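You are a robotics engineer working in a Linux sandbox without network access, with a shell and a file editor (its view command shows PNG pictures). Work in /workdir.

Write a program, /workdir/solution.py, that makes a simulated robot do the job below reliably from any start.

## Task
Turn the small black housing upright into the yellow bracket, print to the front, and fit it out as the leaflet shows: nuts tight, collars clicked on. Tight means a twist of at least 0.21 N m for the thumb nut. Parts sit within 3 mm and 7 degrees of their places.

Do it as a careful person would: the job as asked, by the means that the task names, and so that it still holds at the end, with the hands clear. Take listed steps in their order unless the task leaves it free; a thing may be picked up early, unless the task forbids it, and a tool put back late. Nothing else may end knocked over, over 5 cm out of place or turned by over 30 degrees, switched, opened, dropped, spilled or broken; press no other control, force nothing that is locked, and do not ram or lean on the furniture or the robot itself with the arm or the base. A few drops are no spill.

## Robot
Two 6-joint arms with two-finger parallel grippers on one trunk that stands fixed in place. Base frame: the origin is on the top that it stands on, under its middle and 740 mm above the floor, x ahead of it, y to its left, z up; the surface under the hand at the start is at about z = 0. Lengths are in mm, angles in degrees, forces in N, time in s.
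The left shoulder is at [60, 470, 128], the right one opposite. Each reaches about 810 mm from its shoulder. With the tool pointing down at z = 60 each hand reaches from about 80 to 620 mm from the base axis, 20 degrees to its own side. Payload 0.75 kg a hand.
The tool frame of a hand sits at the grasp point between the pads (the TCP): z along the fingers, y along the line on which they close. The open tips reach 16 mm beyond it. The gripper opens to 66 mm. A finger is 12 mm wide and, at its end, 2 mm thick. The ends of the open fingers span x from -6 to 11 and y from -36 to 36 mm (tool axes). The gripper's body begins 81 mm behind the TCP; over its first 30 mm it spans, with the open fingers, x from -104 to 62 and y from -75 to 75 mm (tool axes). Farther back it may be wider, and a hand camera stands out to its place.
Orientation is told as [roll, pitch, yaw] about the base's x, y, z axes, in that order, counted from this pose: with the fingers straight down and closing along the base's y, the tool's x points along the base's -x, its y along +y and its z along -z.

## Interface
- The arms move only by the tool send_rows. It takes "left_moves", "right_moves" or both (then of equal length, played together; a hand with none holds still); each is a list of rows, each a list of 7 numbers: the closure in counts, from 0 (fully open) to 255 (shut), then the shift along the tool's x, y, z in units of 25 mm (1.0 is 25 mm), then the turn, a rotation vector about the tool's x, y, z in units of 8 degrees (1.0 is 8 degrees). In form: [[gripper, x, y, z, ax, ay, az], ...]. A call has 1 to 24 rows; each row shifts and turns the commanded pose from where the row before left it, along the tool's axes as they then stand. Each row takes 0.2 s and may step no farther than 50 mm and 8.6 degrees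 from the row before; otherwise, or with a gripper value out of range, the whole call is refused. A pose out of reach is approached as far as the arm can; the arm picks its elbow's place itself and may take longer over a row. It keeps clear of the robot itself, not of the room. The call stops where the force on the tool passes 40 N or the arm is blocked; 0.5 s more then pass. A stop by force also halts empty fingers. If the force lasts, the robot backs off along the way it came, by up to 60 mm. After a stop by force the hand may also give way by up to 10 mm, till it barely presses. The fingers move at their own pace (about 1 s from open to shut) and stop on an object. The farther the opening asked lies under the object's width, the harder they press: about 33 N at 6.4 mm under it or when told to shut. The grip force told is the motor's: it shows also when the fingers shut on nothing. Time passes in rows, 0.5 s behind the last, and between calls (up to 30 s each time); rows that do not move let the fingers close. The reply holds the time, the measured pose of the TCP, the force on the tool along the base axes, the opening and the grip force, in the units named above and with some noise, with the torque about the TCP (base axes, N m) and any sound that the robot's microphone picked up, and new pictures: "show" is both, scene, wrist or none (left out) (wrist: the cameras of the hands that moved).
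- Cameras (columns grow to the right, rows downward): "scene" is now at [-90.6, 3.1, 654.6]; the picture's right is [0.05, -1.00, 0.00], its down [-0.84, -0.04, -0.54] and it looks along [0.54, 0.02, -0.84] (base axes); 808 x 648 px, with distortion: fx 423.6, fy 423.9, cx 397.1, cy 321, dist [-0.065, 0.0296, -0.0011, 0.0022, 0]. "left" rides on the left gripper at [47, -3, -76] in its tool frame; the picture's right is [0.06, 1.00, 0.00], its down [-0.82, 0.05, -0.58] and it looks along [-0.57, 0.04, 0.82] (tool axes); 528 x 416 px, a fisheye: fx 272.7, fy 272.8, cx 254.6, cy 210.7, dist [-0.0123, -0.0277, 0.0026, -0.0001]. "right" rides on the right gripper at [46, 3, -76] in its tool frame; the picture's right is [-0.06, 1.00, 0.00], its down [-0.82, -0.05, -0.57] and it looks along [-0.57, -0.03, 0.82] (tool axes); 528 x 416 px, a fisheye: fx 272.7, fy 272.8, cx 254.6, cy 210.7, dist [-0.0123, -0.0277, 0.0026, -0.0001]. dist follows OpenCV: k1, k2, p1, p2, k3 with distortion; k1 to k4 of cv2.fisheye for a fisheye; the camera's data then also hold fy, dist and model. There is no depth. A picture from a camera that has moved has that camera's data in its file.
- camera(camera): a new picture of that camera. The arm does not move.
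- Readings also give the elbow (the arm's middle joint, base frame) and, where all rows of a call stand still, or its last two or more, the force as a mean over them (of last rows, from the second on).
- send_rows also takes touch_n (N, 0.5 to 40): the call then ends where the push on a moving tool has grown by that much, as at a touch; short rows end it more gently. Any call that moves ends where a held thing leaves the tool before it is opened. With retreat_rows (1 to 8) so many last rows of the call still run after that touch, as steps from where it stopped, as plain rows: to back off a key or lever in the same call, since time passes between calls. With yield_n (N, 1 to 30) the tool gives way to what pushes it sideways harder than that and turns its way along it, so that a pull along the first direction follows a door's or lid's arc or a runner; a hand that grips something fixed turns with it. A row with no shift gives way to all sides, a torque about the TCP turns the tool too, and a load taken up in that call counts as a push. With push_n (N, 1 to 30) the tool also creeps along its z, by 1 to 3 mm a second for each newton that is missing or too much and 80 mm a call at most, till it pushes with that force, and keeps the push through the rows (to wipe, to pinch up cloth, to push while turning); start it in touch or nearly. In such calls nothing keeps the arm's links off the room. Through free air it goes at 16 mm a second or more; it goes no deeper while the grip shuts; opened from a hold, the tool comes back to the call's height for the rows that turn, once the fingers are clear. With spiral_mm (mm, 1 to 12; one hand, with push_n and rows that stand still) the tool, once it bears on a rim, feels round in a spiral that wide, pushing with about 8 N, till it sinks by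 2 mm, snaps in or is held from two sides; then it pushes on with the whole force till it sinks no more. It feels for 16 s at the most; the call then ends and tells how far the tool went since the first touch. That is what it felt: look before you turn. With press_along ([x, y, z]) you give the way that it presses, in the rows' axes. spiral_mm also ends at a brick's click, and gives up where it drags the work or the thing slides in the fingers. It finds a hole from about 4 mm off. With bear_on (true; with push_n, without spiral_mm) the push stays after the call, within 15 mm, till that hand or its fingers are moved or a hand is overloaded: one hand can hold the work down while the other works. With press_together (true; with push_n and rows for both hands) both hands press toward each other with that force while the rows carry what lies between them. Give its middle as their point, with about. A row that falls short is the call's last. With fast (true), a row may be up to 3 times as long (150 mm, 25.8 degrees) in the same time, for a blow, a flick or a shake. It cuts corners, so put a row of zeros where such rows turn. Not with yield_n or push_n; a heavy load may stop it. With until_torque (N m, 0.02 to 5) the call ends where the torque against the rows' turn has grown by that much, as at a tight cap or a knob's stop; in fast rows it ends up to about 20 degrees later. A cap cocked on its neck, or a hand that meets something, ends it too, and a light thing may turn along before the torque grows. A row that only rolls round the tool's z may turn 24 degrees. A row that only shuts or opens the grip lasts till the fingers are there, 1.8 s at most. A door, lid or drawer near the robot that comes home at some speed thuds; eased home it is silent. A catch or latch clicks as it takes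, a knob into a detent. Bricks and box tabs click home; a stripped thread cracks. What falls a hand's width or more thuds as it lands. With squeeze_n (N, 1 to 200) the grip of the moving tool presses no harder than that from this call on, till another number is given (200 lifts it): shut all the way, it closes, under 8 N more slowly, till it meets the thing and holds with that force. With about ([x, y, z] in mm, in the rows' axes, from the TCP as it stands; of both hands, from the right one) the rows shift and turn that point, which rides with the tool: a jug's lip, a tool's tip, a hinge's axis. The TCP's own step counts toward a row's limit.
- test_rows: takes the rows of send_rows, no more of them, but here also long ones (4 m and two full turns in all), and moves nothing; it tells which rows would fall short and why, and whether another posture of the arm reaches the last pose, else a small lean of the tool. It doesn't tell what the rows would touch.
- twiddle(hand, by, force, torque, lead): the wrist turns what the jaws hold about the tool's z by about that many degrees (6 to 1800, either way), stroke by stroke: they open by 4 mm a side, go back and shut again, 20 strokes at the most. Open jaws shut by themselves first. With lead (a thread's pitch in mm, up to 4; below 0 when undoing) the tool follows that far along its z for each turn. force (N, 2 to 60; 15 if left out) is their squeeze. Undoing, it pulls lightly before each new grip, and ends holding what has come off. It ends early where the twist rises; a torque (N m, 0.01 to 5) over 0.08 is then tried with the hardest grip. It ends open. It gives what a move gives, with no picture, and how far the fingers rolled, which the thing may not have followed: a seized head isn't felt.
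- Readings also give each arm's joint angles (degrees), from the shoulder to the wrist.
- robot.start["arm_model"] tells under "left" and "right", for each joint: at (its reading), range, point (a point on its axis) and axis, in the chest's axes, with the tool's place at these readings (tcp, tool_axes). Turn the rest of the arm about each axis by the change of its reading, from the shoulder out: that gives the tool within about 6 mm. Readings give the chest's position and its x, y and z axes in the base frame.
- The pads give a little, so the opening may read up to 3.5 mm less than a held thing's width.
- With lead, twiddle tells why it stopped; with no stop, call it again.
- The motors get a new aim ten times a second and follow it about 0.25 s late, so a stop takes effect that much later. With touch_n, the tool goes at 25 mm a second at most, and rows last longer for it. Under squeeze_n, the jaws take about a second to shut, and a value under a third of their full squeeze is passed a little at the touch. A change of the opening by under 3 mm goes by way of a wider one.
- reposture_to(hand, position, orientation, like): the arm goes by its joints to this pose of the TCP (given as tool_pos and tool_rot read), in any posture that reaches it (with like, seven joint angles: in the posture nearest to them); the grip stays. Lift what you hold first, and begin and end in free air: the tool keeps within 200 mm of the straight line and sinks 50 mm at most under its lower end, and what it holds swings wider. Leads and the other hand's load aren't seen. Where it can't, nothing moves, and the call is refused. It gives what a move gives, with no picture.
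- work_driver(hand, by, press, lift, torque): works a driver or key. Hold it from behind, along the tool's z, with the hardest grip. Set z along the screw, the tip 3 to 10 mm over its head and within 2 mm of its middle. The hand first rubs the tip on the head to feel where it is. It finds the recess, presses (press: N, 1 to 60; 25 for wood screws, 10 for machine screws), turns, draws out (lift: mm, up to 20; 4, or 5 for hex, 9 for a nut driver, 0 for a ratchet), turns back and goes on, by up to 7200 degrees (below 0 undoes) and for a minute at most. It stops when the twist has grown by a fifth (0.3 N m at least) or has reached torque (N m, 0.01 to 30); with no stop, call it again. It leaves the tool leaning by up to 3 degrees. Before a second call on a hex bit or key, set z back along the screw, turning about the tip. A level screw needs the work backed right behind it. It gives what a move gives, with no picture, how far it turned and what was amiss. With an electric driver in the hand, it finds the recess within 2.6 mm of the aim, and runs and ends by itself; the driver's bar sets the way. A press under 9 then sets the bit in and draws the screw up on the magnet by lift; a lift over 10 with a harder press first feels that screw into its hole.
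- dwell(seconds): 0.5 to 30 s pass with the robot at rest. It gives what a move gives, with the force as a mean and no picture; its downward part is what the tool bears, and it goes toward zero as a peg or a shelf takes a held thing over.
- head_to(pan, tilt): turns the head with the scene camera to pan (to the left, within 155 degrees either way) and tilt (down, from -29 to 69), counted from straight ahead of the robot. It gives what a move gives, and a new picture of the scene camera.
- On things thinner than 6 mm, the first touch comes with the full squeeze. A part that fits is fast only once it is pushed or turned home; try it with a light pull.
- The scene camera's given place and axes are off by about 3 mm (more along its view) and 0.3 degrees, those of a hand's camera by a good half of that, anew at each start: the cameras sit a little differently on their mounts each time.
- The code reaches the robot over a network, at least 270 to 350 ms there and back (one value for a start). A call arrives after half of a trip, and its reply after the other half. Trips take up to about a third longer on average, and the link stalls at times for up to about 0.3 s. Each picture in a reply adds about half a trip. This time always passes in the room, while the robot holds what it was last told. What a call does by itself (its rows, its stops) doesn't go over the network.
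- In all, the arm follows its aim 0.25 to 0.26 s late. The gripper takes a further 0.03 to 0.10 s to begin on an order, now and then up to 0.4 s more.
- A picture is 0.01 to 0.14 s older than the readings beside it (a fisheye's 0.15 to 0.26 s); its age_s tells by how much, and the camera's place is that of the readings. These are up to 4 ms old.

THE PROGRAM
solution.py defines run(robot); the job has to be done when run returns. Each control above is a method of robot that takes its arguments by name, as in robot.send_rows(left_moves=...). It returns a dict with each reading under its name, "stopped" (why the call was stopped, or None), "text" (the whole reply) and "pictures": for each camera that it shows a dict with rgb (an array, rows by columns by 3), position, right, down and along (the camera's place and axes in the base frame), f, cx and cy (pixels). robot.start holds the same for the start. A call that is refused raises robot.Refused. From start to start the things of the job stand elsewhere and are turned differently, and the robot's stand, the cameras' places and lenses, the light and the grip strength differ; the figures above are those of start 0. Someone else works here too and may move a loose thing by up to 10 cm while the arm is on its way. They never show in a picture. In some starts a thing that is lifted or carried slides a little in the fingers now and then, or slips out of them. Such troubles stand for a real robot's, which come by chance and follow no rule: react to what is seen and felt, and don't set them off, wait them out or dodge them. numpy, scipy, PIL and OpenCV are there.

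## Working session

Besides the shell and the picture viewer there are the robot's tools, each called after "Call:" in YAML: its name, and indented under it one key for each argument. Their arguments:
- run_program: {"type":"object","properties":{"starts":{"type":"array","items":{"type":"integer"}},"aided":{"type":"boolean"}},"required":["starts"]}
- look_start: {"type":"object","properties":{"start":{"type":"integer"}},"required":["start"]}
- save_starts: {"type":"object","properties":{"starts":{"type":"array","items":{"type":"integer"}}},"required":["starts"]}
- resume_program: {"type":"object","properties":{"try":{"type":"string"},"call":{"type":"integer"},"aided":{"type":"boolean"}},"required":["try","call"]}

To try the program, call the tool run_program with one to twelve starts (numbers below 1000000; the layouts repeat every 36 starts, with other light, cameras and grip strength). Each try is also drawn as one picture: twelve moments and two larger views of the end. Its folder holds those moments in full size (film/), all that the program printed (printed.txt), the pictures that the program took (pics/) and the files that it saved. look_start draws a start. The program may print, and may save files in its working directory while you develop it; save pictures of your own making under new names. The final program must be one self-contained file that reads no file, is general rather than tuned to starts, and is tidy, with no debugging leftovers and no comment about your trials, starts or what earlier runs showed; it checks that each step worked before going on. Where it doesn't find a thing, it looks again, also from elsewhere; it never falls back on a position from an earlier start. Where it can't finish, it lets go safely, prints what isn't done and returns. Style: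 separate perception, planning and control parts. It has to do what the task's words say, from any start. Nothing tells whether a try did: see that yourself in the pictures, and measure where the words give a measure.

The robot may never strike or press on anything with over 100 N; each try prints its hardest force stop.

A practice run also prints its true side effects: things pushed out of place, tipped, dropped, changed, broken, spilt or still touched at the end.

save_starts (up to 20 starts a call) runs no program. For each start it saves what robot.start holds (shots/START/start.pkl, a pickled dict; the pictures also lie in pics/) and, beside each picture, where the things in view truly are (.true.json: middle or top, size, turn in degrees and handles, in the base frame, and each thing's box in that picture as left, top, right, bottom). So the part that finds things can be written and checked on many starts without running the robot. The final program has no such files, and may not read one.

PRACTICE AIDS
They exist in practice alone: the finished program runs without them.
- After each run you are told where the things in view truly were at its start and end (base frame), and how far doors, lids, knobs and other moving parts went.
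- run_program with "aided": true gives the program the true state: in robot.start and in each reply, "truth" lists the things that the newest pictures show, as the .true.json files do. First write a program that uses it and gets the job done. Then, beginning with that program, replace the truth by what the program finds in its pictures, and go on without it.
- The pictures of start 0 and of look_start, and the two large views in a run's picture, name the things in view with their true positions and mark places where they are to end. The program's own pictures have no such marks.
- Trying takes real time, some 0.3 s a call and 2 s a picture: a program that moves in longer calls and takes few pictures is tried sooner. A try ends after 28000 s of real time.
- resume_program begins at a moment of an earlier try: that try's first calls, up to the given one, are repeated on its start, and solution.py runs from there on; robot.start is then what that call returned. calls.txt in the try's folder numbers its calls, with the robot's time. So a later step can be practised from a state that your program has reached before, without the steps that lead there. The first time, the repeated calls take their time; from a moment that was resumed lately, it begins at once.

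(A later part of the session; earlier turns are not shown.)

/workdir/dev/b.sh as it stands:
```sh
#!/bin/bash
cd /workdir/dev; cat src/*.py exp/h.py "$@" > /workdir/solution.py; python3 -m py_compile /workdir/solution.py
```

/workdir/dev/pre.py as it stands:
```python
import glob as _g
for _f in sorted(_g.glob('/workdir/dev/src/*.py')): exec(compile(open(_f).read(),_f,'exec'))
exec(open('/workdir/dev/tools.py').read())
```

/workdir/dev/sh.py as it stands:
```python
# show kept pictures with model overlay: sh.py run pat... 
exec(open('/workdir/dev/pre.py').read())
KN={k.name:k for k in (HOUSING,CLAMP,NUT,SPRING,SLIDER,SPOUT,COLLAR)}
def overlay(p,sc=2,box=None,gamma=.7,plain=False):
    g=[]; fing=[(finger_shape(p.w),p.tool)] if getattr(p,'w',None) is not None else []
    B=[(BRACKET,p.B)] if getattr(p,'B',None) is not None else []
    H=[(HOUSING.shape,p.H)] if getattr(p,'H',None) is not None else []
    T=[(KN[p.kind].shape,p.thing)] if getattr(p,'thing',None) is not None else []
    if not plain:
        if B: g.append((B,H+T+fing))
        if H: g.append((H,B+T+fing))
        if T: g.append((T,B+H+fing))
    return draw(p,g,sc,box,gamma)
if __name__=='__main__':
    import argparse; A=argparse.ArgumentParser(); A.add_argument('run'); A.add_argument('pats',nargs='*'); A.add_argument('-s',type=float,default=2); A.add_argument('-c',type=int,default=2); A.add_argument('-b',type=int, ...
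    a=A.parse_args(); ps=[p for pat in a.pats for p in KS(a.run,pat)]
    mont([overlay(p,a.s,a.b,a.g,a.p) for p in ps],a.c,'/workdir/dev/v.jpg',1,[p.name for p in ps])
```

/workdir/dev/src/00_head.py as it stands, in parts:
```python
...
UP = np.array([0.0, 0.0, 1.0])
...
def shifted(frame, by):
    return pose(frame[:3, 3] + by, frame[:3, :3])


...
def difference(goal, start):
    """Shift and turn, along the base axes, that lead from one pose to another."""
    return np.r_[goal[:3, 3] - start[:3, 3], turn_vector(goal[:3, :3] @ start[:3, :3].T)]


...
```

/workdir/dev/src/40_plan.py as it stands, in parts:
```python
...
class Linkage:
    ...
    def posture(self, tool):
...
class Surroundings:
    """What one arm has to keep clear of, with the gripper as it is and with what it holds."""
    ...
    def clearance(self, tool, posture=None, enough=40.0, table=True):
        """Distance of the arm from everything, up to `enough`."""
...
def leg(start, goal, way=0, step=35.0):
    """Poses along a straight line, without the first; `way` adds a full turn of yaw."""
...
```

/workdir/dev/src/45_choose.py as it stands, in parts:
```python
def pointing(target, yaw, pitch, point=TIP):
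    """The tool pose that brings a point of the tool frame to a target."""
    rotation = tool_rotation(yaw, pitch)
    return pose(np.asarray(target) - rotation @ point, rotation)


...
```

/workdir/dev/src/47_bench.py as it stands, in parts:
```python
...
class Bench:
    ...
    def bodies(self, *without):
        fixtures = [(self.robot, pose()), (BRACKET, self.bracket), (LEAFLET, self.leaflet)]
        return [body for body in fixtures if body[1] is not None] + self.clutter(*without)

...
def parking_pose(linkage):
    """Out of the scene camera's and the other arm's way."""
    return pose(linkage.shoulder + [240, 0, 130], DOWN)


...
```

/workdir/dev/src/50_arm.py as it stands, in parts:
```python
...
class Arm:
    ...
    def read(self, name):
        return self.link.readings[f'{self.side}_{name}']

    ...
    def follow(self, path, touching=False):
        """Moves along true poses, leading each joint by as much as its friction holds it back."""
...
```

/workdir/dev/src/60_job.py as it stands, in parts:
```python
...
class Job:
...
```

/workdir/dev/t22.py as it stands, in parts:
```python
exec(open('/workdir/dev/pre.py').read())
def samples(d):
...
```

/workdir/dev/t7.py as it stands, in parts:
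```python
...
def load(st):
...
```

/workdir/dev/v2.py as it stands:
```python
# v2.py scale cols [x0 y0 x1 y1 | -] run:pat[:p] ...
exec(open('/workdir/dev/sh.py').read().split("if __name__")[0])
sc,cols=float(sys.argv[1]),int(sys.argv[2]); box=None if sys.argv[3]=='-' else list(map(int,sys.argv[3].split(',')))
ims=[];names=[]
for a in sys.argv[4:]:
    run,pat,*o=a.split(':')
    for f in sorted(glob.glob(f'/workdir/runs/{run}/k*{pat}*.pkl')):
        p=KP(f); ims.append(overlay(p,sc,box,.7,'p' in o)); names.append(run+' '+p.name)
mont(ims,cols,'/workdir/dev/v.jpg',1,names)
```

```bash
cd /workdir/runs; c(){ sed 's/  */ /g; s/send_rows {[^}]*}//' | cut -c1-${1:-110}; }; sed -n '/CHECKPOINT short_collar_over/,/CHECKPOINT short_collar$/p' 021_start3/log.txt | grep "feel\|collar\|heard\|load" | c; echo; sed -n '/CHECKPOINT short_collar_over/,$p' 021_start10/log.txt | grep "collar [0-9]\|heard\|PLAN\|INSERTED" | c 170;  echo; grep -h "tighten\|strokes\|crack" 021_start1[39]/log.txt | awk '{printf "%s:%s ", $3, $4} /strokes/{print ""}'
```

```text
[266] CHECKPOINT short_collar_over
[269] feel 0 [-0.5 -0.3 46. ] F [2.9, 5.4, 0.4]
[270] feel 0 [ 1.1 -0.5 40.6] F [1.9, 4.4, 1.2]
[271] feel 0 [-0.3 0.1 33.5] F [3.1, 4.8, 0.2]
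[272] feel 0 [-0.1 -0.2 30.9] F [1.9, 4.6, 3.2]
[274] feel 1 [-0.1 0.8 29.5] F [0.7, 0.6, 2.3]
[275] feel 1 [ 0.8 0.6 25.5] F [1.2, 0.8, 2.4]
[276] feel 1 [ 0.3 0.6 20.1] F [-0.1, 1.3, 2.2]
[277] feel 1 [ 0.2 -0.1 12.6] F [-1.4, -0.5, 1.7]
[278] feel 1 [1. 0.6 5.7] F [0.7, 1.0, 1.9]
[279] feel 1 [ 1.1 0.6 -0.1] F [1.5, 1.6, 4.4]
[280]  heard: snap
[280] INSERTED short collar True
[282] collar 0 [ 2.2 0.7 -1.2] [0.5, -0.7, 6.2] None
[283] collar 1 [ 2.2 0.9 -1.3] [0.7, -3.3, 11.4] None
[284] collar 2 [ 2.3 1. -1.3] [-0.7, -3.7, 11.6] None
[285] collar 3 [ 2.7 1.1 -1.4] [-1.4, -6.4, 13.9] None
[286] collar 4 [ 3.1 1.9 -2.5] [-0.6, -4.4, 11.8] None
[287] collar 5 [ 3.2 2.4 -3.4] [-1.1, -4.9, 13.3] None
[288] collar 6 [ 3.8 2.9 -4.5] [-0.3, -5.2, 12.8] None
[289] collar 7 [ 4.2 3.5 -5.9] [-0.9, -4.0, 12.4] None
[290] collar 8 [ 5.1 4. -7.3] [-0.2, -4.5, 19.2] None
[291] collar 9 [ 5.3 4.1 -7.3] [-1.0, -6.2, 21.8] None
[292] collar 10 [ 5.4 4.1 -7.3] [-1.9, -7.8, 26.2] None
[293] collar 11 [ 5.7 4.3 -7.3] [-3.1, -11.3, 29.6] None
[294] collar 12 [ 5.8 4.3 -7.3] [-3.8, -12.7, 32.8] None
[295]  heard: pop
[297] load 0.28 [ 1.4 -0.2 -5.5] [ 0.1 -1.1 -0. ]
[304] TRUTH [('ousing', [255.0, 1.0, 99.0], -90.0, 0), ('spring', [255.0, 31.0, 135.0], -16.0, 0), ('slider', 
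[304] CHECKPOINT short_collar

[255] INSERTED short collar True
[256]  heard: snap
[257] collar 0 [ 1.1 0.2 -1.4] [0.2, 0.9, 4.5] None
[258] collar 1 [ 1.3 0.5 -1.4] [1.2, 0.1, 9.4] None
[259] collar 2 [ 1.4 0.8 -1.4] [1.2, -0.5, 11.0] None
[260] collar 3 [ 1.3 1. -1.5] [0.4, 0.6, 13.1] None
[261] collar 4 [ 1.5 1.1 -1.5] [0.9, -1.4, 13.8] None
[262] collar 5 [ 1.6 1.7 -1.6] [0.9, -2.3, 15.3] None
[263] collar 6 [ 1.8 1.8 -1.7] [-0.7, -3.1, 16.9] None
[264] collar 7 [ 1.9 1.8 -1.8] [-1.7, -4.6, 18.8] None
[265] collar 8 [ 2. 2.1 -1.9] [-2.0, -5.7, 20.1] None
[266] collar 9 [ 2.2 2.2 -2.6] [-2.5, -6.5, 21.7] None
[267] collar 10 [ 2.3 2.3 -2.7] [-4.4, -7.9, 24.1] None
[268] collar 11 [ 3. 3.5 -4.8] [-1.6, -5.6, 24.4] None
[269] collar 12 [ 3.2 3.8 -6.8] [-1.5, -5.7, 24.6] None
[270] collar 13 [ 3.4 4.1 -7.6] [-2.6, -6.9, 27.8] None
[271] collar 14 [ 3.5 4.2 -7.7] [-2.4, -9.0, 30.1] None
[281] PLAN tall collar [ 495. -153. 0.] [('right', array([-30., 32., -0.]), array([303.8, 85. , 174. ]), 21)]
[284] measure collar 0.85 81 [-0.5 5.7 1.6 0. 0. -0. ]
[309] INSERTED tall collar True
[310]  heard: snap
[311] collar 0 [1.2 2. 1.7] [1.1, 3.2, 7.0] None
[312] collar 1 [1.4 1.9 1.7] [1.2, 3.0, 8.8] None
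[313] collar 2 [2.1 2.3 1.8] [0.5, 1.0, 8.9] None
[314] collar 3 [2.2 2.1 1.9] [0.7, 1.6, 11.1] None
[315] collar 4 [2.8 2.5 1.9] [0.8, 2.1, 10.7] None
[316] collar 5 [2.8 2.5 1.9] [0.6, 1.3, 12.5] None
[317] collar 6 [2.8 2.5 1.8] [0.9, 0.5, 13.3] None
[318] collar 7 [3.2 3.3 1.9] [0.5, 1.2, 14.5] None
[319] collar 8 [3.3 3.3 1.8] [0.4, 0.2, 14.1] None
[320] collar 9 [3.5 3.5 1.8] [-0.2, -1.2, 15.3] None
[321] collar 10 [3.7 3.8 1.7] [0.1, 0.1, 17.7] None
[322] collar 11 [3.9 4.1 1.5] [-0.1, -1.4, 18.2] None
[323] collar 12 [4.1 4.6 1.4] [0.5, 0.3, 20.6] None
[324] collar 13 [4.3 4.7 1.5] [-0.9, -0.9, 20.5] None
[325] collar 14 [4.7 5.6 0.3] [-0.3, -0.3, 21.0] None
[326] collar 15 [ 5.4 5.6 -1.3] [0.2, -0.3, 21.4] None

168.0:[144. 
1.2:0.225 3.8:0.356 7.1:0.348 9.9:0.323 14.0:0.137 16.9:0.14 20.0:0.192 22.7:0.22 25.2:0.315 29.6:0.124 32.1:0.222 34.7:0.26 37.2:0.404 41.4:0.16 44.1:0.266 46.9:0.252 49.5:0.306 52.5:0.356 55.9:0.235 59.1:0.181 61.7:0.189 65.2:0.219 68.0:0.22 71.2:0.129 72.3:-0.0 74.8:0.048 77.8:-0.015 80.8:0.022 83.8:0.023 86.9:0.019 89.9:0.055 92.7:0.045 95.7:0.045 98.7:0.022 101.7:0.025 104.6:0.027 107.7:0.056 110.7:0.017 113.7:0.031 116.8:0.026 84.0:[120.2 
1.5:0.111 4.8:0.142 8.4:0.099 10.9:0.12 13.2:0.244 16.4:0.24 18.8:0.3 21.7:0.386 24.8:0.441 28.1:0.351 30.9:0.354 34.2:0.285 37.4:0.286 40.3:0.171 43.6:0.167 46.7:0.111 49.6:0.2 51.9:0.345 54.4:0.336 57.2:0.448 60.6:0.4 63.9:0.38 66.7:0.387 70.2:0.295 73.0:0.253 76.0:0.218 79.2:0.148 82.1:0.161 84.8:0.331 87.3:0.471 90.1:0.488 92.9:0.475 95.7:0.458 99.1:0.46 102.1:0.4 105.4:0.387 109.1:0.272 110.2:0.583 111.9:0.945 168.0:[162. 
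1.8:0.409 4.7:0.368 8.0:0.318 11.2:0.279 14.2:0.249 17.3:0.199 20.8:0.19 23.9:0.099 27.4:0.011 29.9:0.12 32.2:0.281 34.7:0.371 37.4:0.391 40.8:0.341 43.9:0.311 47.2:0.282 50.3:0.242 53.6:0.232 56.9:0.148 60.1:0.079 62.8:0.119 65.2:0.212 67.7:0.399 70.8:0.379 73.8:0.338 77.3:0.259 80.6:0.269 84.0:0.189 87.2:0.108 90.5:0.069 92.8:0.169 95.2:0.329 98.2:0.358 100.9:0.432 104.3:0.286 107.7:0.308 111.0:0.229 113.5:0.24 117.1:0.119 120.4:0.08 
```

```bash
cd /workdir/runs; c(){ grep -v "^ \|TRUTH\|Traceback" | sed 's/  */ /g; s/send_rows {[^}]*}//; s/array//g' | grep -v "^\[[0-9]*\] *$" | cut -c1-${1:-170}; }; sed -n '/PLAN tall spout/,$p' 021_start5/log.txt | c; echo; sed -n '/PLAN left toe/,$p' 021_start16/log.txt | c 260 | grep -v lower; echo; sed -n '/PLAN left toe/,/TROUBLE/p' 021_start19/log.txt | c | grep -v "lower\|localise"; sed -n '/PLAN left thumb/,$p' 021_start19/log.txt | c 200 | head -1; echo;  sed -n '/PLAN tall collar/,/INSERTED/p' 021_start3/log.txt | c | grep "PLAN\|load\|tower\|feel [0-3] " | head -24
```

```text
[184] PLAN tall spout [511. 73. 0.] [('left', ([ 45., -12., 0.]), ([307.1, 76.2, 172. ]), 12)]
[187] localise 0.0 0 [0. 0. 0. 0. 0. 0.]
[187] measure hose spout 0.74 130 [ 1.3 -2.8 -0.3 -0. -0.2 -0. ]
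[188] lower 12 [-1.3 1.1 0.9] [-0.1 0.1 0.1]
[189] lower 4 [ 0.3 -1.4 5. ] [ 0.1 -1.3 -0.1]
[190] lower 0 [-0. -0.3 4.8] [-0.2 -2. 0.4]
[190] at grasp [ 0. 0.3 -4.8]
[190] TROUBLE the fingers did not get round the hose spout
<run_path>.Trouble: the fingers did not get round the hose spout


[122] PLAN left toe clamp [ 136. -356. 0.] [('right', ([180., 22., 0.]), ([ 70., 140., 0.]), 17), ('left', ([ 0., 12., 0.]), ([253. , 89.7, 60.6]), 14)]
[123]  right hand out of reach, approached as far as the arm can: row 12 (row 12: the arm would meet the robot's body; short by 16.0 mm and 6.0 degrees)
[123] TROUBLE the arm was stopped on its way
<run_path>.Trouble: the arm was stopped on its way


[118] PLAN left toe clamp [ 353. -248. 0.] [('right', ([ 0., 12., 0.]), ([330., 100., 0.]), 13), ('left', ([ 0., 12., 0.]), ([157.8, 88.3, 60.6]), 19)]
[121] measure toe clamp 0.88 117 [ 2.8 -1.7 -0.8 0. 0. -0.4]
[124] at grasp [ 0.2 -0.5 0.3]
[126] closed 21.6 [ 0.7 -0.9 0.4 0.2 0.2 0.6]
[130] load 0.73 [ 0.3 0. -0.1] [-0.1 -1.4 -0.2]
[134] down [ 2.9 5.4 1.3 2.2 -1.1 -0.2] [1.8, 3.7, 2.2]
[137] PLAN left toe clamp [332.9 105.4 0. ] [('left', ([ 0., 12., 0.]), ([157.8, 88.3, 60.6]), 19)]
[141] measure toe clamp 0.01 113 [-0.1 0.2 -0. 0. -0. 0. ]
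[141] TROUBLE the toe clamp is not where it was
[143] PLAN left toe clamp [278. 52. 0.] [('left', ([0., 0., 0.]), ([330., 120., 0.]), 5), ('left', ([ 0., 12., 0.]), ([157.8, 88.3, 60.6]), 18)]
[146] measure toe clamp 0.92 110 [ 2.6 0. -0. -0.2 0. -0.5]
[149] at grasp [-0.8 -0.9 0.8]
[151] closed 21.5 [-0.5 -1.5 1.6 -0.2 0. 0.3]
[155] load 0.85 [ 0.5 0.2 -0.4] [-0.1 -0.5 -0.7]
[158] down [-1.3 1.3 0.5 0.5 0.2 -0. ] [1.5, -1.5, 2.8]
[161] PLAN left toe clamp [328.7 121.3 0. ] [('left', ([ 0., 12., 0.]), ([157.8, 88.3, 60.6]), 18)]
[164] measure toe clamp 0.84 117 [-0.5 1.7 -0.2 -0. 0. -0.2]
[167] at grasp [ 1. 0.5 -1.2]
[169] closed 21.7 [ 0.8 0.3 -0.7 0.4 0.3 0. ]
[174] load 0.84 [ 0.7 0. -0. ] [-0.1 -2.2 0.2]
[178] load 0.73 [ 0.7 -0. 0.1] [-0. -2. 0.2]
[178] CHECKPOINT left_toe_clamp_over
[181] feel 0 [-0.1 -0.9 29.7] F [0.8, 0.0, 1.2]
[182] feel 0 [-0.4 -1.1 26.5] F [-0.6, 3.4, 8.7]
[183] feel 0 [-0.5 -0.6 19.8] F [-0.6, -0.8, 0.9]
[184] feel 0 [-0.4 -0.5 12.4] F [-0.4, -0.2, 0.3]
[185] feel 0 [-0.4 -0.6 5.1] F [0.2, 0.5, 0.5]
[186] feel 0 [-0.7 -0.5 -1.5] F [0.1, 0.3, 1.4]
[187] INSERTED left toe clamp True
[189] load 0.81 [-0.5 0.1 -0.1] [-0.1 -1. -0. ]
[196] CHECKPOINT left_toe_clamp
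[196] PLAN right thumb nut [ 10. -301. 0.] [('right', ([-135., 0., 0.]), ([ 157.2, -104.4, 80.1]), 5)]
[199] measure thumb nut 0.85 59 [ 0.1 2. 0.3 0. -0. -0. ]
[202] at grasp [-0.2 1.3 1.4]
[204] closed 27.8 [-0.3 1.2 1.6 0.2 -0.1 -0.2]
[208] load 0.63 [1.1 0.2 0.6] [-0. -0.5 0. ]
[212] load 0.58 [ 0.9 -0. 0.4] [ 0. -0.1 -0. ]
[212] CHECKPOINT right_thumb_nut_over
[215] feel 0 [0.5 0.5 6.1] F [-0.9, 0.6, 0.9]
[216] feel 0 [ 0.5 0. -1.3] F [-0.7, 0.2, 6.9]
[217] INSERTED right thumb nut True
[219] load 0.58 [1. 0.1 0.5] [ 0.1 -0.7 0. ]
[224] CHECKPOINT right_thumb_nut_on
[224] strokes 168.0 [162. 0. 0.]
[229] round the nut [-0.6 -0.2 -0.4]
[231] stroke 168 168 [0.8 0.3 0.1] 28.7 -0.0 [0.7, -4.8, 0.5] 383.0
[233] stroke 336 168 [-0.8 0.6 0.2] 28.8 0.04 [-1.4, -3.0, -0.1] 388.8
[235] stroke 504 169 [-0.8 0.3 0.7] 28.8 0.06 [-0.5, -3.0, 0.2] 395.4
[237] stroke 672 168 [-0.4 0.3 0. ] 28.6 0.04 [-0.8, -3.5, 0.6] 401.7
[239] stroke 840 168 [-0.9 0.3 -0.1] 29.5 0.01 [0.6, -0.8, 0.3] 407.5
[241] stroke 1008 168 [-0.9 0.3 0.1] 28.4 0.01 [1.8, -0.9, 0.2] 413.7
[243] stroke 1176 168 [-0.7 0.2 0.2] 29.4 0.01 [-0.1, -0.4, 0.8] 420.1
[245] stroke 1343 168 [-0.9 0.5 0.6] 29.0 -0.01 [-0.4, -1.7, 0.0] 425.9
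[247] stroke 1511 168 [-0.8 0.5 0.5] 28.8 0.0 [-0.7, -2.2, -0.2] 431.7
[249] stroke 1680 168 [-0.8 0.5 0.6] 29.3 0.06 [0.5, -1.4, 0.2] 438.0
[251] stroke 1847 168 [-0.6 0.3 0.6] 28.7 0.03 [-0.9, -1.0, -0.7] 444.4
[253] stroke 2016 169 [-0.7 0.4 0.7] 29.2 0.01 [-0.6, -4.3, -0.6] 450.4
[255] stroke 2183 167 [-0.3 0.5 0.8] 28.7 0.18 [0.2, -2.2, 0.1] 456.5
[257] stroke 2351 168 [1. 0.3 1. ] 28.7 0.03 [0.5, -6.3, 0.2] 463.5
[259] stroke 2519 168 [1.2 0.4 0.9] 29.0 0.04 [0.1, -4.3, 0.2] 470.9
[261] stroke 2687 168 [ 1. -0. 1.] 29.0 0.04 [1.0, -3.8, -0.6] 478.0
[263] stroke 2856 169 [1.7 0.1 1.7] 29.3 0.06 [0.9, -6.7, 0.0] 485.2
[265] stroke 3023 167 [1.7 0.2 1.4] 29.4 0.07 [1.1, -5.5, 0.5] 492.0
[267] stroke 3191 168 [2. 0.2 1.4] 29.1 0.07 [0.9, -4.8, 0.5] 498.9
[269] stroke 3359 168 [2.3 0.2 1.4] 29.5 0.13 [0.1, -5.5, 0.7] 505.7
[271] stroke 3527 168 [1.5 0.3 1.3] 29.8 0.09 [0.0, -5.9, -0.7] 512.3
[273] stroke 3695 168 [2.1 0.2 1.5] 29.4 0.1 [1.0, -4.3, 0.0] 519.1
[275] stroke 3863 168 [1.6 0.1 1.7] 29.4 0.08 [0.5, -6.0, 0.5] 526.0
[277] stroke 4031 168 [ 1.8 -0. 1.4] 29.4 0.09 [1.1, -4.4, -0.2] 533.2
[280] tighten 1.8 0.409 33.0
[281] tighten 4.7 0.368 32.9
[282] tighten 8.0 0.318 33.1
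[283] tighten 11.2 0.279 34.0
[284] tighten 14.2 0.249 33.1
[285] tighten 17.3 0.199 32.7
[286] tighten 20.8 0.19 33.2
[287] tighten 23.9 0.099 32.7
[288] tighten 27.4 0.011 32.3
[289] tighten 29.9 0.12 33.5
[290] tighten 32.2 0.281 33.3
[291] tighten 34.7 0.371 33.0
[292] tighten 37.4 0.391 33.0
[293] tighten 40.8 0.341 32.8
[294] tighten 43.9 0.311 32.9
[295] tighten 47.2 0.282 32.7
[296] tighten 50.3 0.242 32.9
[297] tighten 53.6 0.232 33.2
[298] tighten 56.9 0.148 33.1
[299] tighten 60.1 0.079 32.4
[300] tighten 62.8 0.119 33.4
[301] tighten 65.2 0.212 33.1
[302] tighten 67.7 0.399 33.0
[303] tighten 70.8 0.379 33.2
[304] tighten 73.8 0.338 33.3
[305] tighten 77.3 0.259 33.2
[306] tighten 80.6 0.269 33.2
[307] tighten 84.0 0.189 32.4
[308] tighten 87.2 0.108 33.4
[309] tighten 90.5 0.069 33.1
[310] tighten 92.8 0.169 33.3
[311] tighten 95.2 0.329 33.3
[312] tighten 98.2 0.358 32.8
[313] tighten 100.9 0.432 32.7
[314] tighten 104.3 0.286 33.0
[315] tighten 107.7 0.308 33.1
[316] tighten 111.0 0.229 33.1
[317] tighten 113.5 0.24 32.9
[318] tighten 117.1 0.119 33.1
[319] tighten 120.4 0.08 33.4
[327] CHECKPOINT right_thumb_nut
[327] PLAN left thumb nut [ 190. -292. 0.] [('right', ([180., -12., 0.]), ([ 30., 140., 0.]), 10), ('left', ([-90., -12., 0.]), ([157.9, 105.8, 80.1]), 8)]
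[330] measure thumb nut 0.98 66 [ 2.1 -0.5 0.3 0. -0. 0. ]
[333] at grasp [-0.7 0.7 0.6]
[335] closed 28.7 [-0.2 -0.1 0.3 -0.2 -0.1 1. ]
[336] TROUBLE there is no clear route
[327] PLAN left thumb nut [ 190. -292. 0.] [('right', ([180., -12., 0.]), ([ 30., 140., 0.]), 10), ('left', ([-90., -12., 0.]), ([157.9, 105.8, 80.1]), 8)]

[304] PLAN tall collar [ 286. -384. 0.] [('right', ([135., 22., 0.]), ([258.1, 30. , 174. ]), 11)]
[317] load 0.63 [-1.2 0.1 -3.1] [ 0.3 -17.5 0.2]
[320] load 0.53 [ 0.2 -0.2 0.1] [ 0. 0.3 -0. ]
[320] tower 0.0 2 [0. 0. 0. 0. 0. 0.]
[324] load 0.59 [ 0.1 0.1 -1.4] [-0.1 -4.3 -0.3]
[324] tower 0.0 2 [0. 0. 0. 0. 0. 0.]
[327] feel 0 [-1.4 -0.2 48. ] F [-0.6, 5.2, 0.9]
[328] feel 0 [-1.3 0.1 42.3] F [0.5, 5.6, 1.4]
[329] feel 0 [ 0.6 -0.8 34.4] F [1.0, 4.4, 1.4]
[330] feel 0 [-0.6 0.8 31.3] F [0.0, -4.9, 1.8]
[331] feel 0 [ 0.4 1.5 31.1] F [-0.3, 1.9, 11.9]
[333] feel 1 [ 0.4 1.1 31.3] F [-0.7, 1.8, 2.5]
[334] feel 1 [ 1.2 1.4 31.1] F [-1.1, 0.8, 6.0]
[336] feel 2 [-0.3 1.1 31.3] F [0.2, 1.2, 1.7]
[337] feel 2 [ 0.8 1.9 31. ] F [0.1, 0.7, 5.8]
[339] feel 3 [-1.1 -0.6 34. ] F [0.1, 5.9, 1.0]
[340] feel 3 [-0.9 -0.3 32.6] F [-0.1, 4.7, 2.5]
```

```bash
cd /workdir/dev; ls ../runs/021_start3 | grep "k0[234]" | tr '\n' ' '; python3 v2.py 2 4 140,60,380,290 021_start3:026[0-9]_load 021_start3:0302_after 021_start3:03[23]*_load 021_start3:04[4]*_after 021_start3:018*_after 021_start3:024*_after 021_start3:014*_after 021_start19:0141_m
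```

```text
k0206_load.pkl k0210_load.pkl k0242_load.pkl k0247_after.pkl k0250_scene.pkl k0253_measure.pkl k0262_load.pkl k0266_load.pkl k0297_load.pkl k0302_after.pkl k0304_scene.pkl k0307_measure.pkl k0317_load.pkl k0320_load.pkl k0324_load.pkl k0377_load.pkl k0381_load.pkl k0440_load.pkl k0445_after.pkl k0448_scene.pkl 
```

View /workdir/dev/v.jpg

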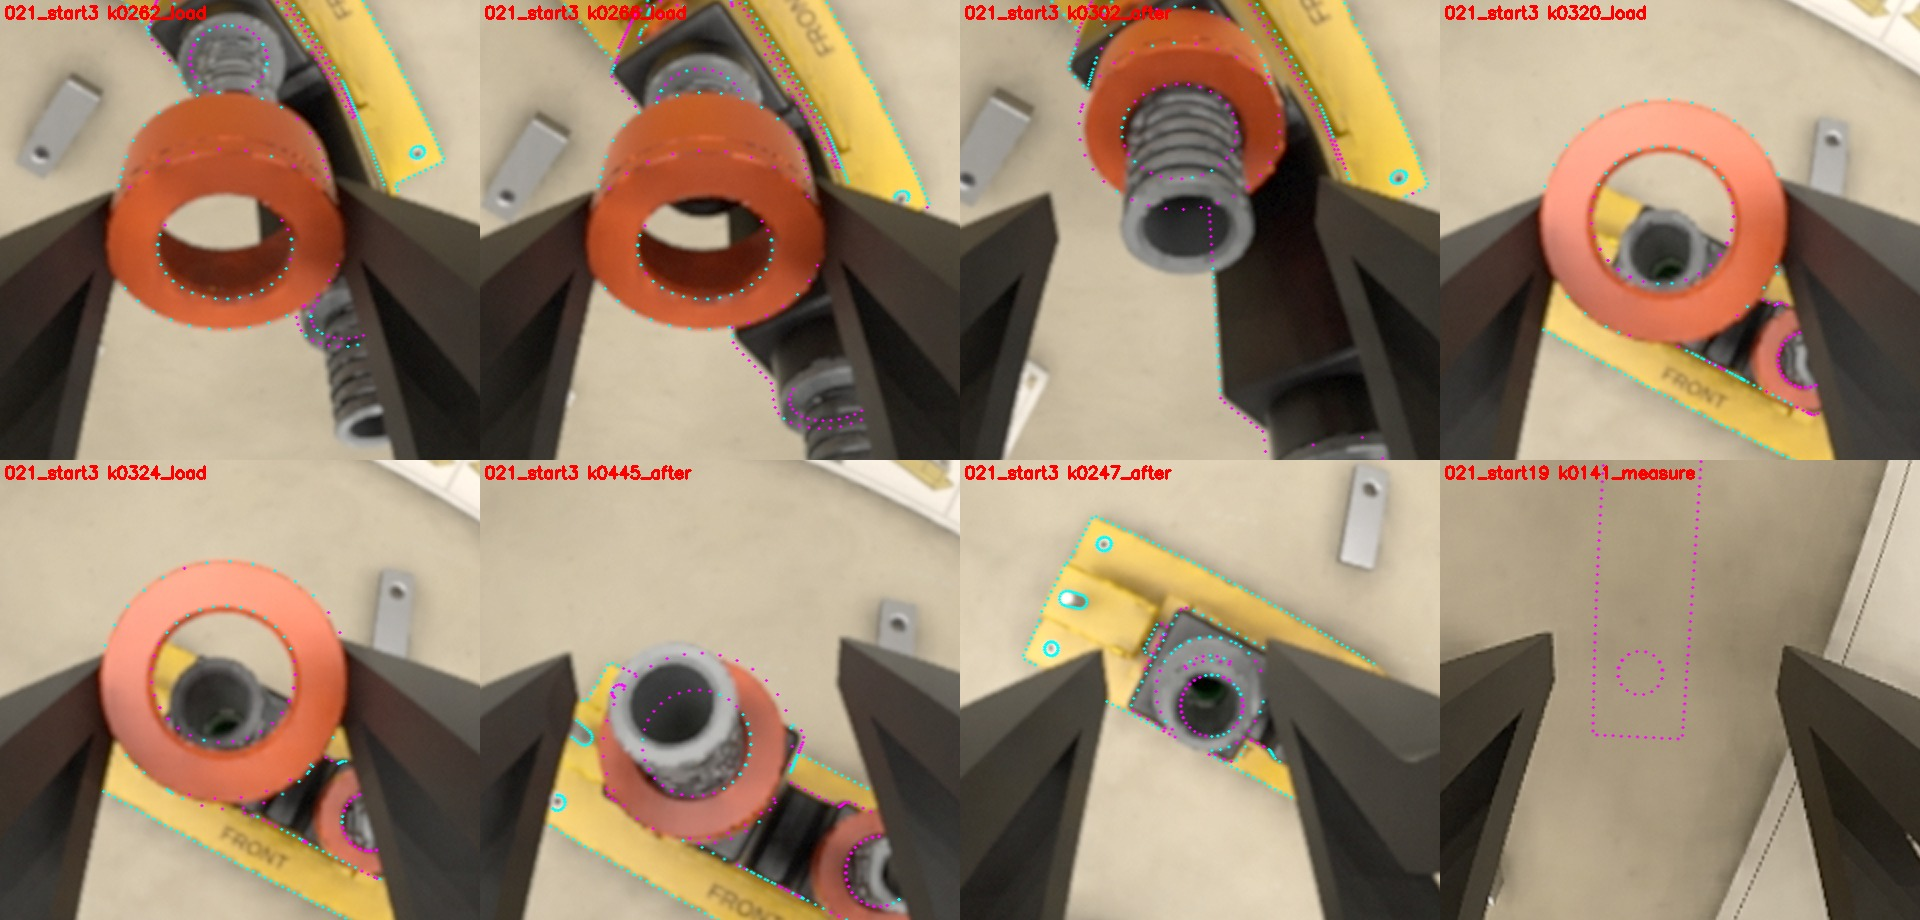

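```bash
cd /workdir/dev; cat > exp/x14.py <<'E'
def experiment(robot):
    job = Job(robot)
    for a in job.arms.values(): a.follow(leg(a.tool, parking_pose(a.linkage)))
    rng = np.random.default_rng(0); out = []
    for k in range(420):
        a = job.arms['right' if k % 3 else 'left']; s = np.sign(a.linkage.shoulder[1])
        S = Surroundings(a.linkage, job.bench.bodies(), 66)
        while True:
            if k % 2: r, an = rng.uniform(90, 260), np.radians(rng.uniform(-40, 110)); p = a.linkage.shoulder[:2] + r * np.array([np.cos(an), -s * np.sin(an)])
            else: p = np.array([rng.uniform(-40, 170), s * rng.uniform(-170, 170)])
            g = pointing([*p, rng.choice([8, 30, 60, 120])], rng.uniform(-180, 180), rng.choice([0, 0, 12, -12, 22, -22, 32, -32]))
            if a.linkage.posture(g).slack > 4 and 0 < S.clearance(g, None, 100, table=False) and S.clearance(shifted(g, 40 * UP), None, 100) < 60: break
        st = difference(g, a.aim).reshape(2, 3) @ a.aim[:3, :3]
        r = robot.robot.test_rows(**{a.side + '_moves': [[0, *map(float, st[0] / 25), *map(float, st[1] / 8)]]})
        out.append((a.side, g, r['text']))
    pickle.dump(out, open('tests.pkl', 'wb'))
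E
./b.sh exp/x14.py
```

```text
(no output)
```

Call:
run_program:
  starts: [0]
  aided: true

```text
start 0: the program ran to its end; ended at 174 s after 422 calls; force stops 0; side effects: none; picture: runs/022_start0/film.png
truly, at the start (base frame, mm): small black housing middle [348.0, 332.0, 19.0], turned -86.0 degrees; green spring middle [472.0, 182.0, 23.0], turned 52.0 degrees; white slider middle [194.0, 165.0, 7.0], turned -53.0 degrees; toe clamp middle [397.0, 63.0, 6.0], turned 110.0 degrees; grey hose spout middle [182.0, -120.0, 25.0], turned -46.0 degrees; toe clamp middle [527.0, -281.0, 6.0], turned 19.0 degrees; grey hose spout middle [464.0, 91.0, 25.0], turned 99.0 degrees; thumb nut middle [181.0, -223.0, 8.0], turned 100.0 degrees; orange collar middle [346.0, -143.0, 10.0], turned -87.0 degrees; thumb nut middle [270.0, -254.0, 8.0], turned 48.0 degrees; orange collar middle [297.0, -338.0, 10.0], turned -133.0 degrees; leaflet middle [611.0, 41.0, 133.0], turned -89.0 degrees
truly, at the end (base frame, mm): small black housing middle [348.0, 332.0, 19.0], turned -86.0 degrees; green spring middle [472.0, 182.0, 23.0], turned 52.0 degrees; white slider middle [194.0, 165.0, 7.0], turned -53.0 degrees; toe clamp middle [397.0, 63.0, 6.0], turned 110.0 degrees; grey hose spout middle [182.0, -120.0, 25.0], turned -46.0 degrees; toe clamp middle [527.0, -281.0, 6.0], turned 19.0 degrees; grey hose spout middle [464.0, 91.0, 25.0], turned 99.0 degrees; thumb nut middle [181.0, -223.0, 8.0], turned 100.0 degrees; orange collar middle [346.0, -143.0, 10.0], turned -87.0 degrees; thumb nut middle [270.0, -254.0, 8.0], turned 48.0 degrees; orange collar middle [297.0, -338.0, 10.0], turned -133.0 degrees
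```

```bash
cd /workdir/dev; cat > t26.py <<'E'
exec(open('/workdir/dev/pre.py').read())
import re,collections
T=pickle.load(open('/workdir/runs/022_start0/tests.pkl','rb'))
print(collections.Counter(re.sub(r'-?[\d.]+','#',t[2])[:230].replace('left','X').replace('right','X') for t in T).most_common(8))
E
python3 t26.py
```

```text
[('every row is in reach', 315), ('X hand would fall short: row # (row #: joint # at its end (# is at the shoulder); short by # mm and # degrees; another posture of the arm reaches the last pose)', 75), ("X hand would fall short: row # (row #: the arm would meet the robot's body; short by # mm and # degrees; no clear posture reaches the last pose from here; it does with the tool turned by [#, #, #] degrees about the base axes)", 13), ("X hand would fall short: row # (row #: the arm would meet the robot's body; short by # mm and # degrees; no clear posture reaches the last pose from here)", 10), ("X hand would fall short: row # (row #: the arm would meet the robot's body; short by # mm and # degrees; another posture of the arm reaches the last pose)", 3), ('X hand would fall short: row # (row #: joint # at its end (# is at the shoulder); short by # mm and # degrees; no clear posture reaches the last pose from here; it does with the tool turned by [#, #, #] degrees about the base a', 3), ('X hand would fall short: row # (row #: joint # at its end (# is at the shoulder); short by # mm and # degrees; no clear posture reaches the last pose from here)', 1)]
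```

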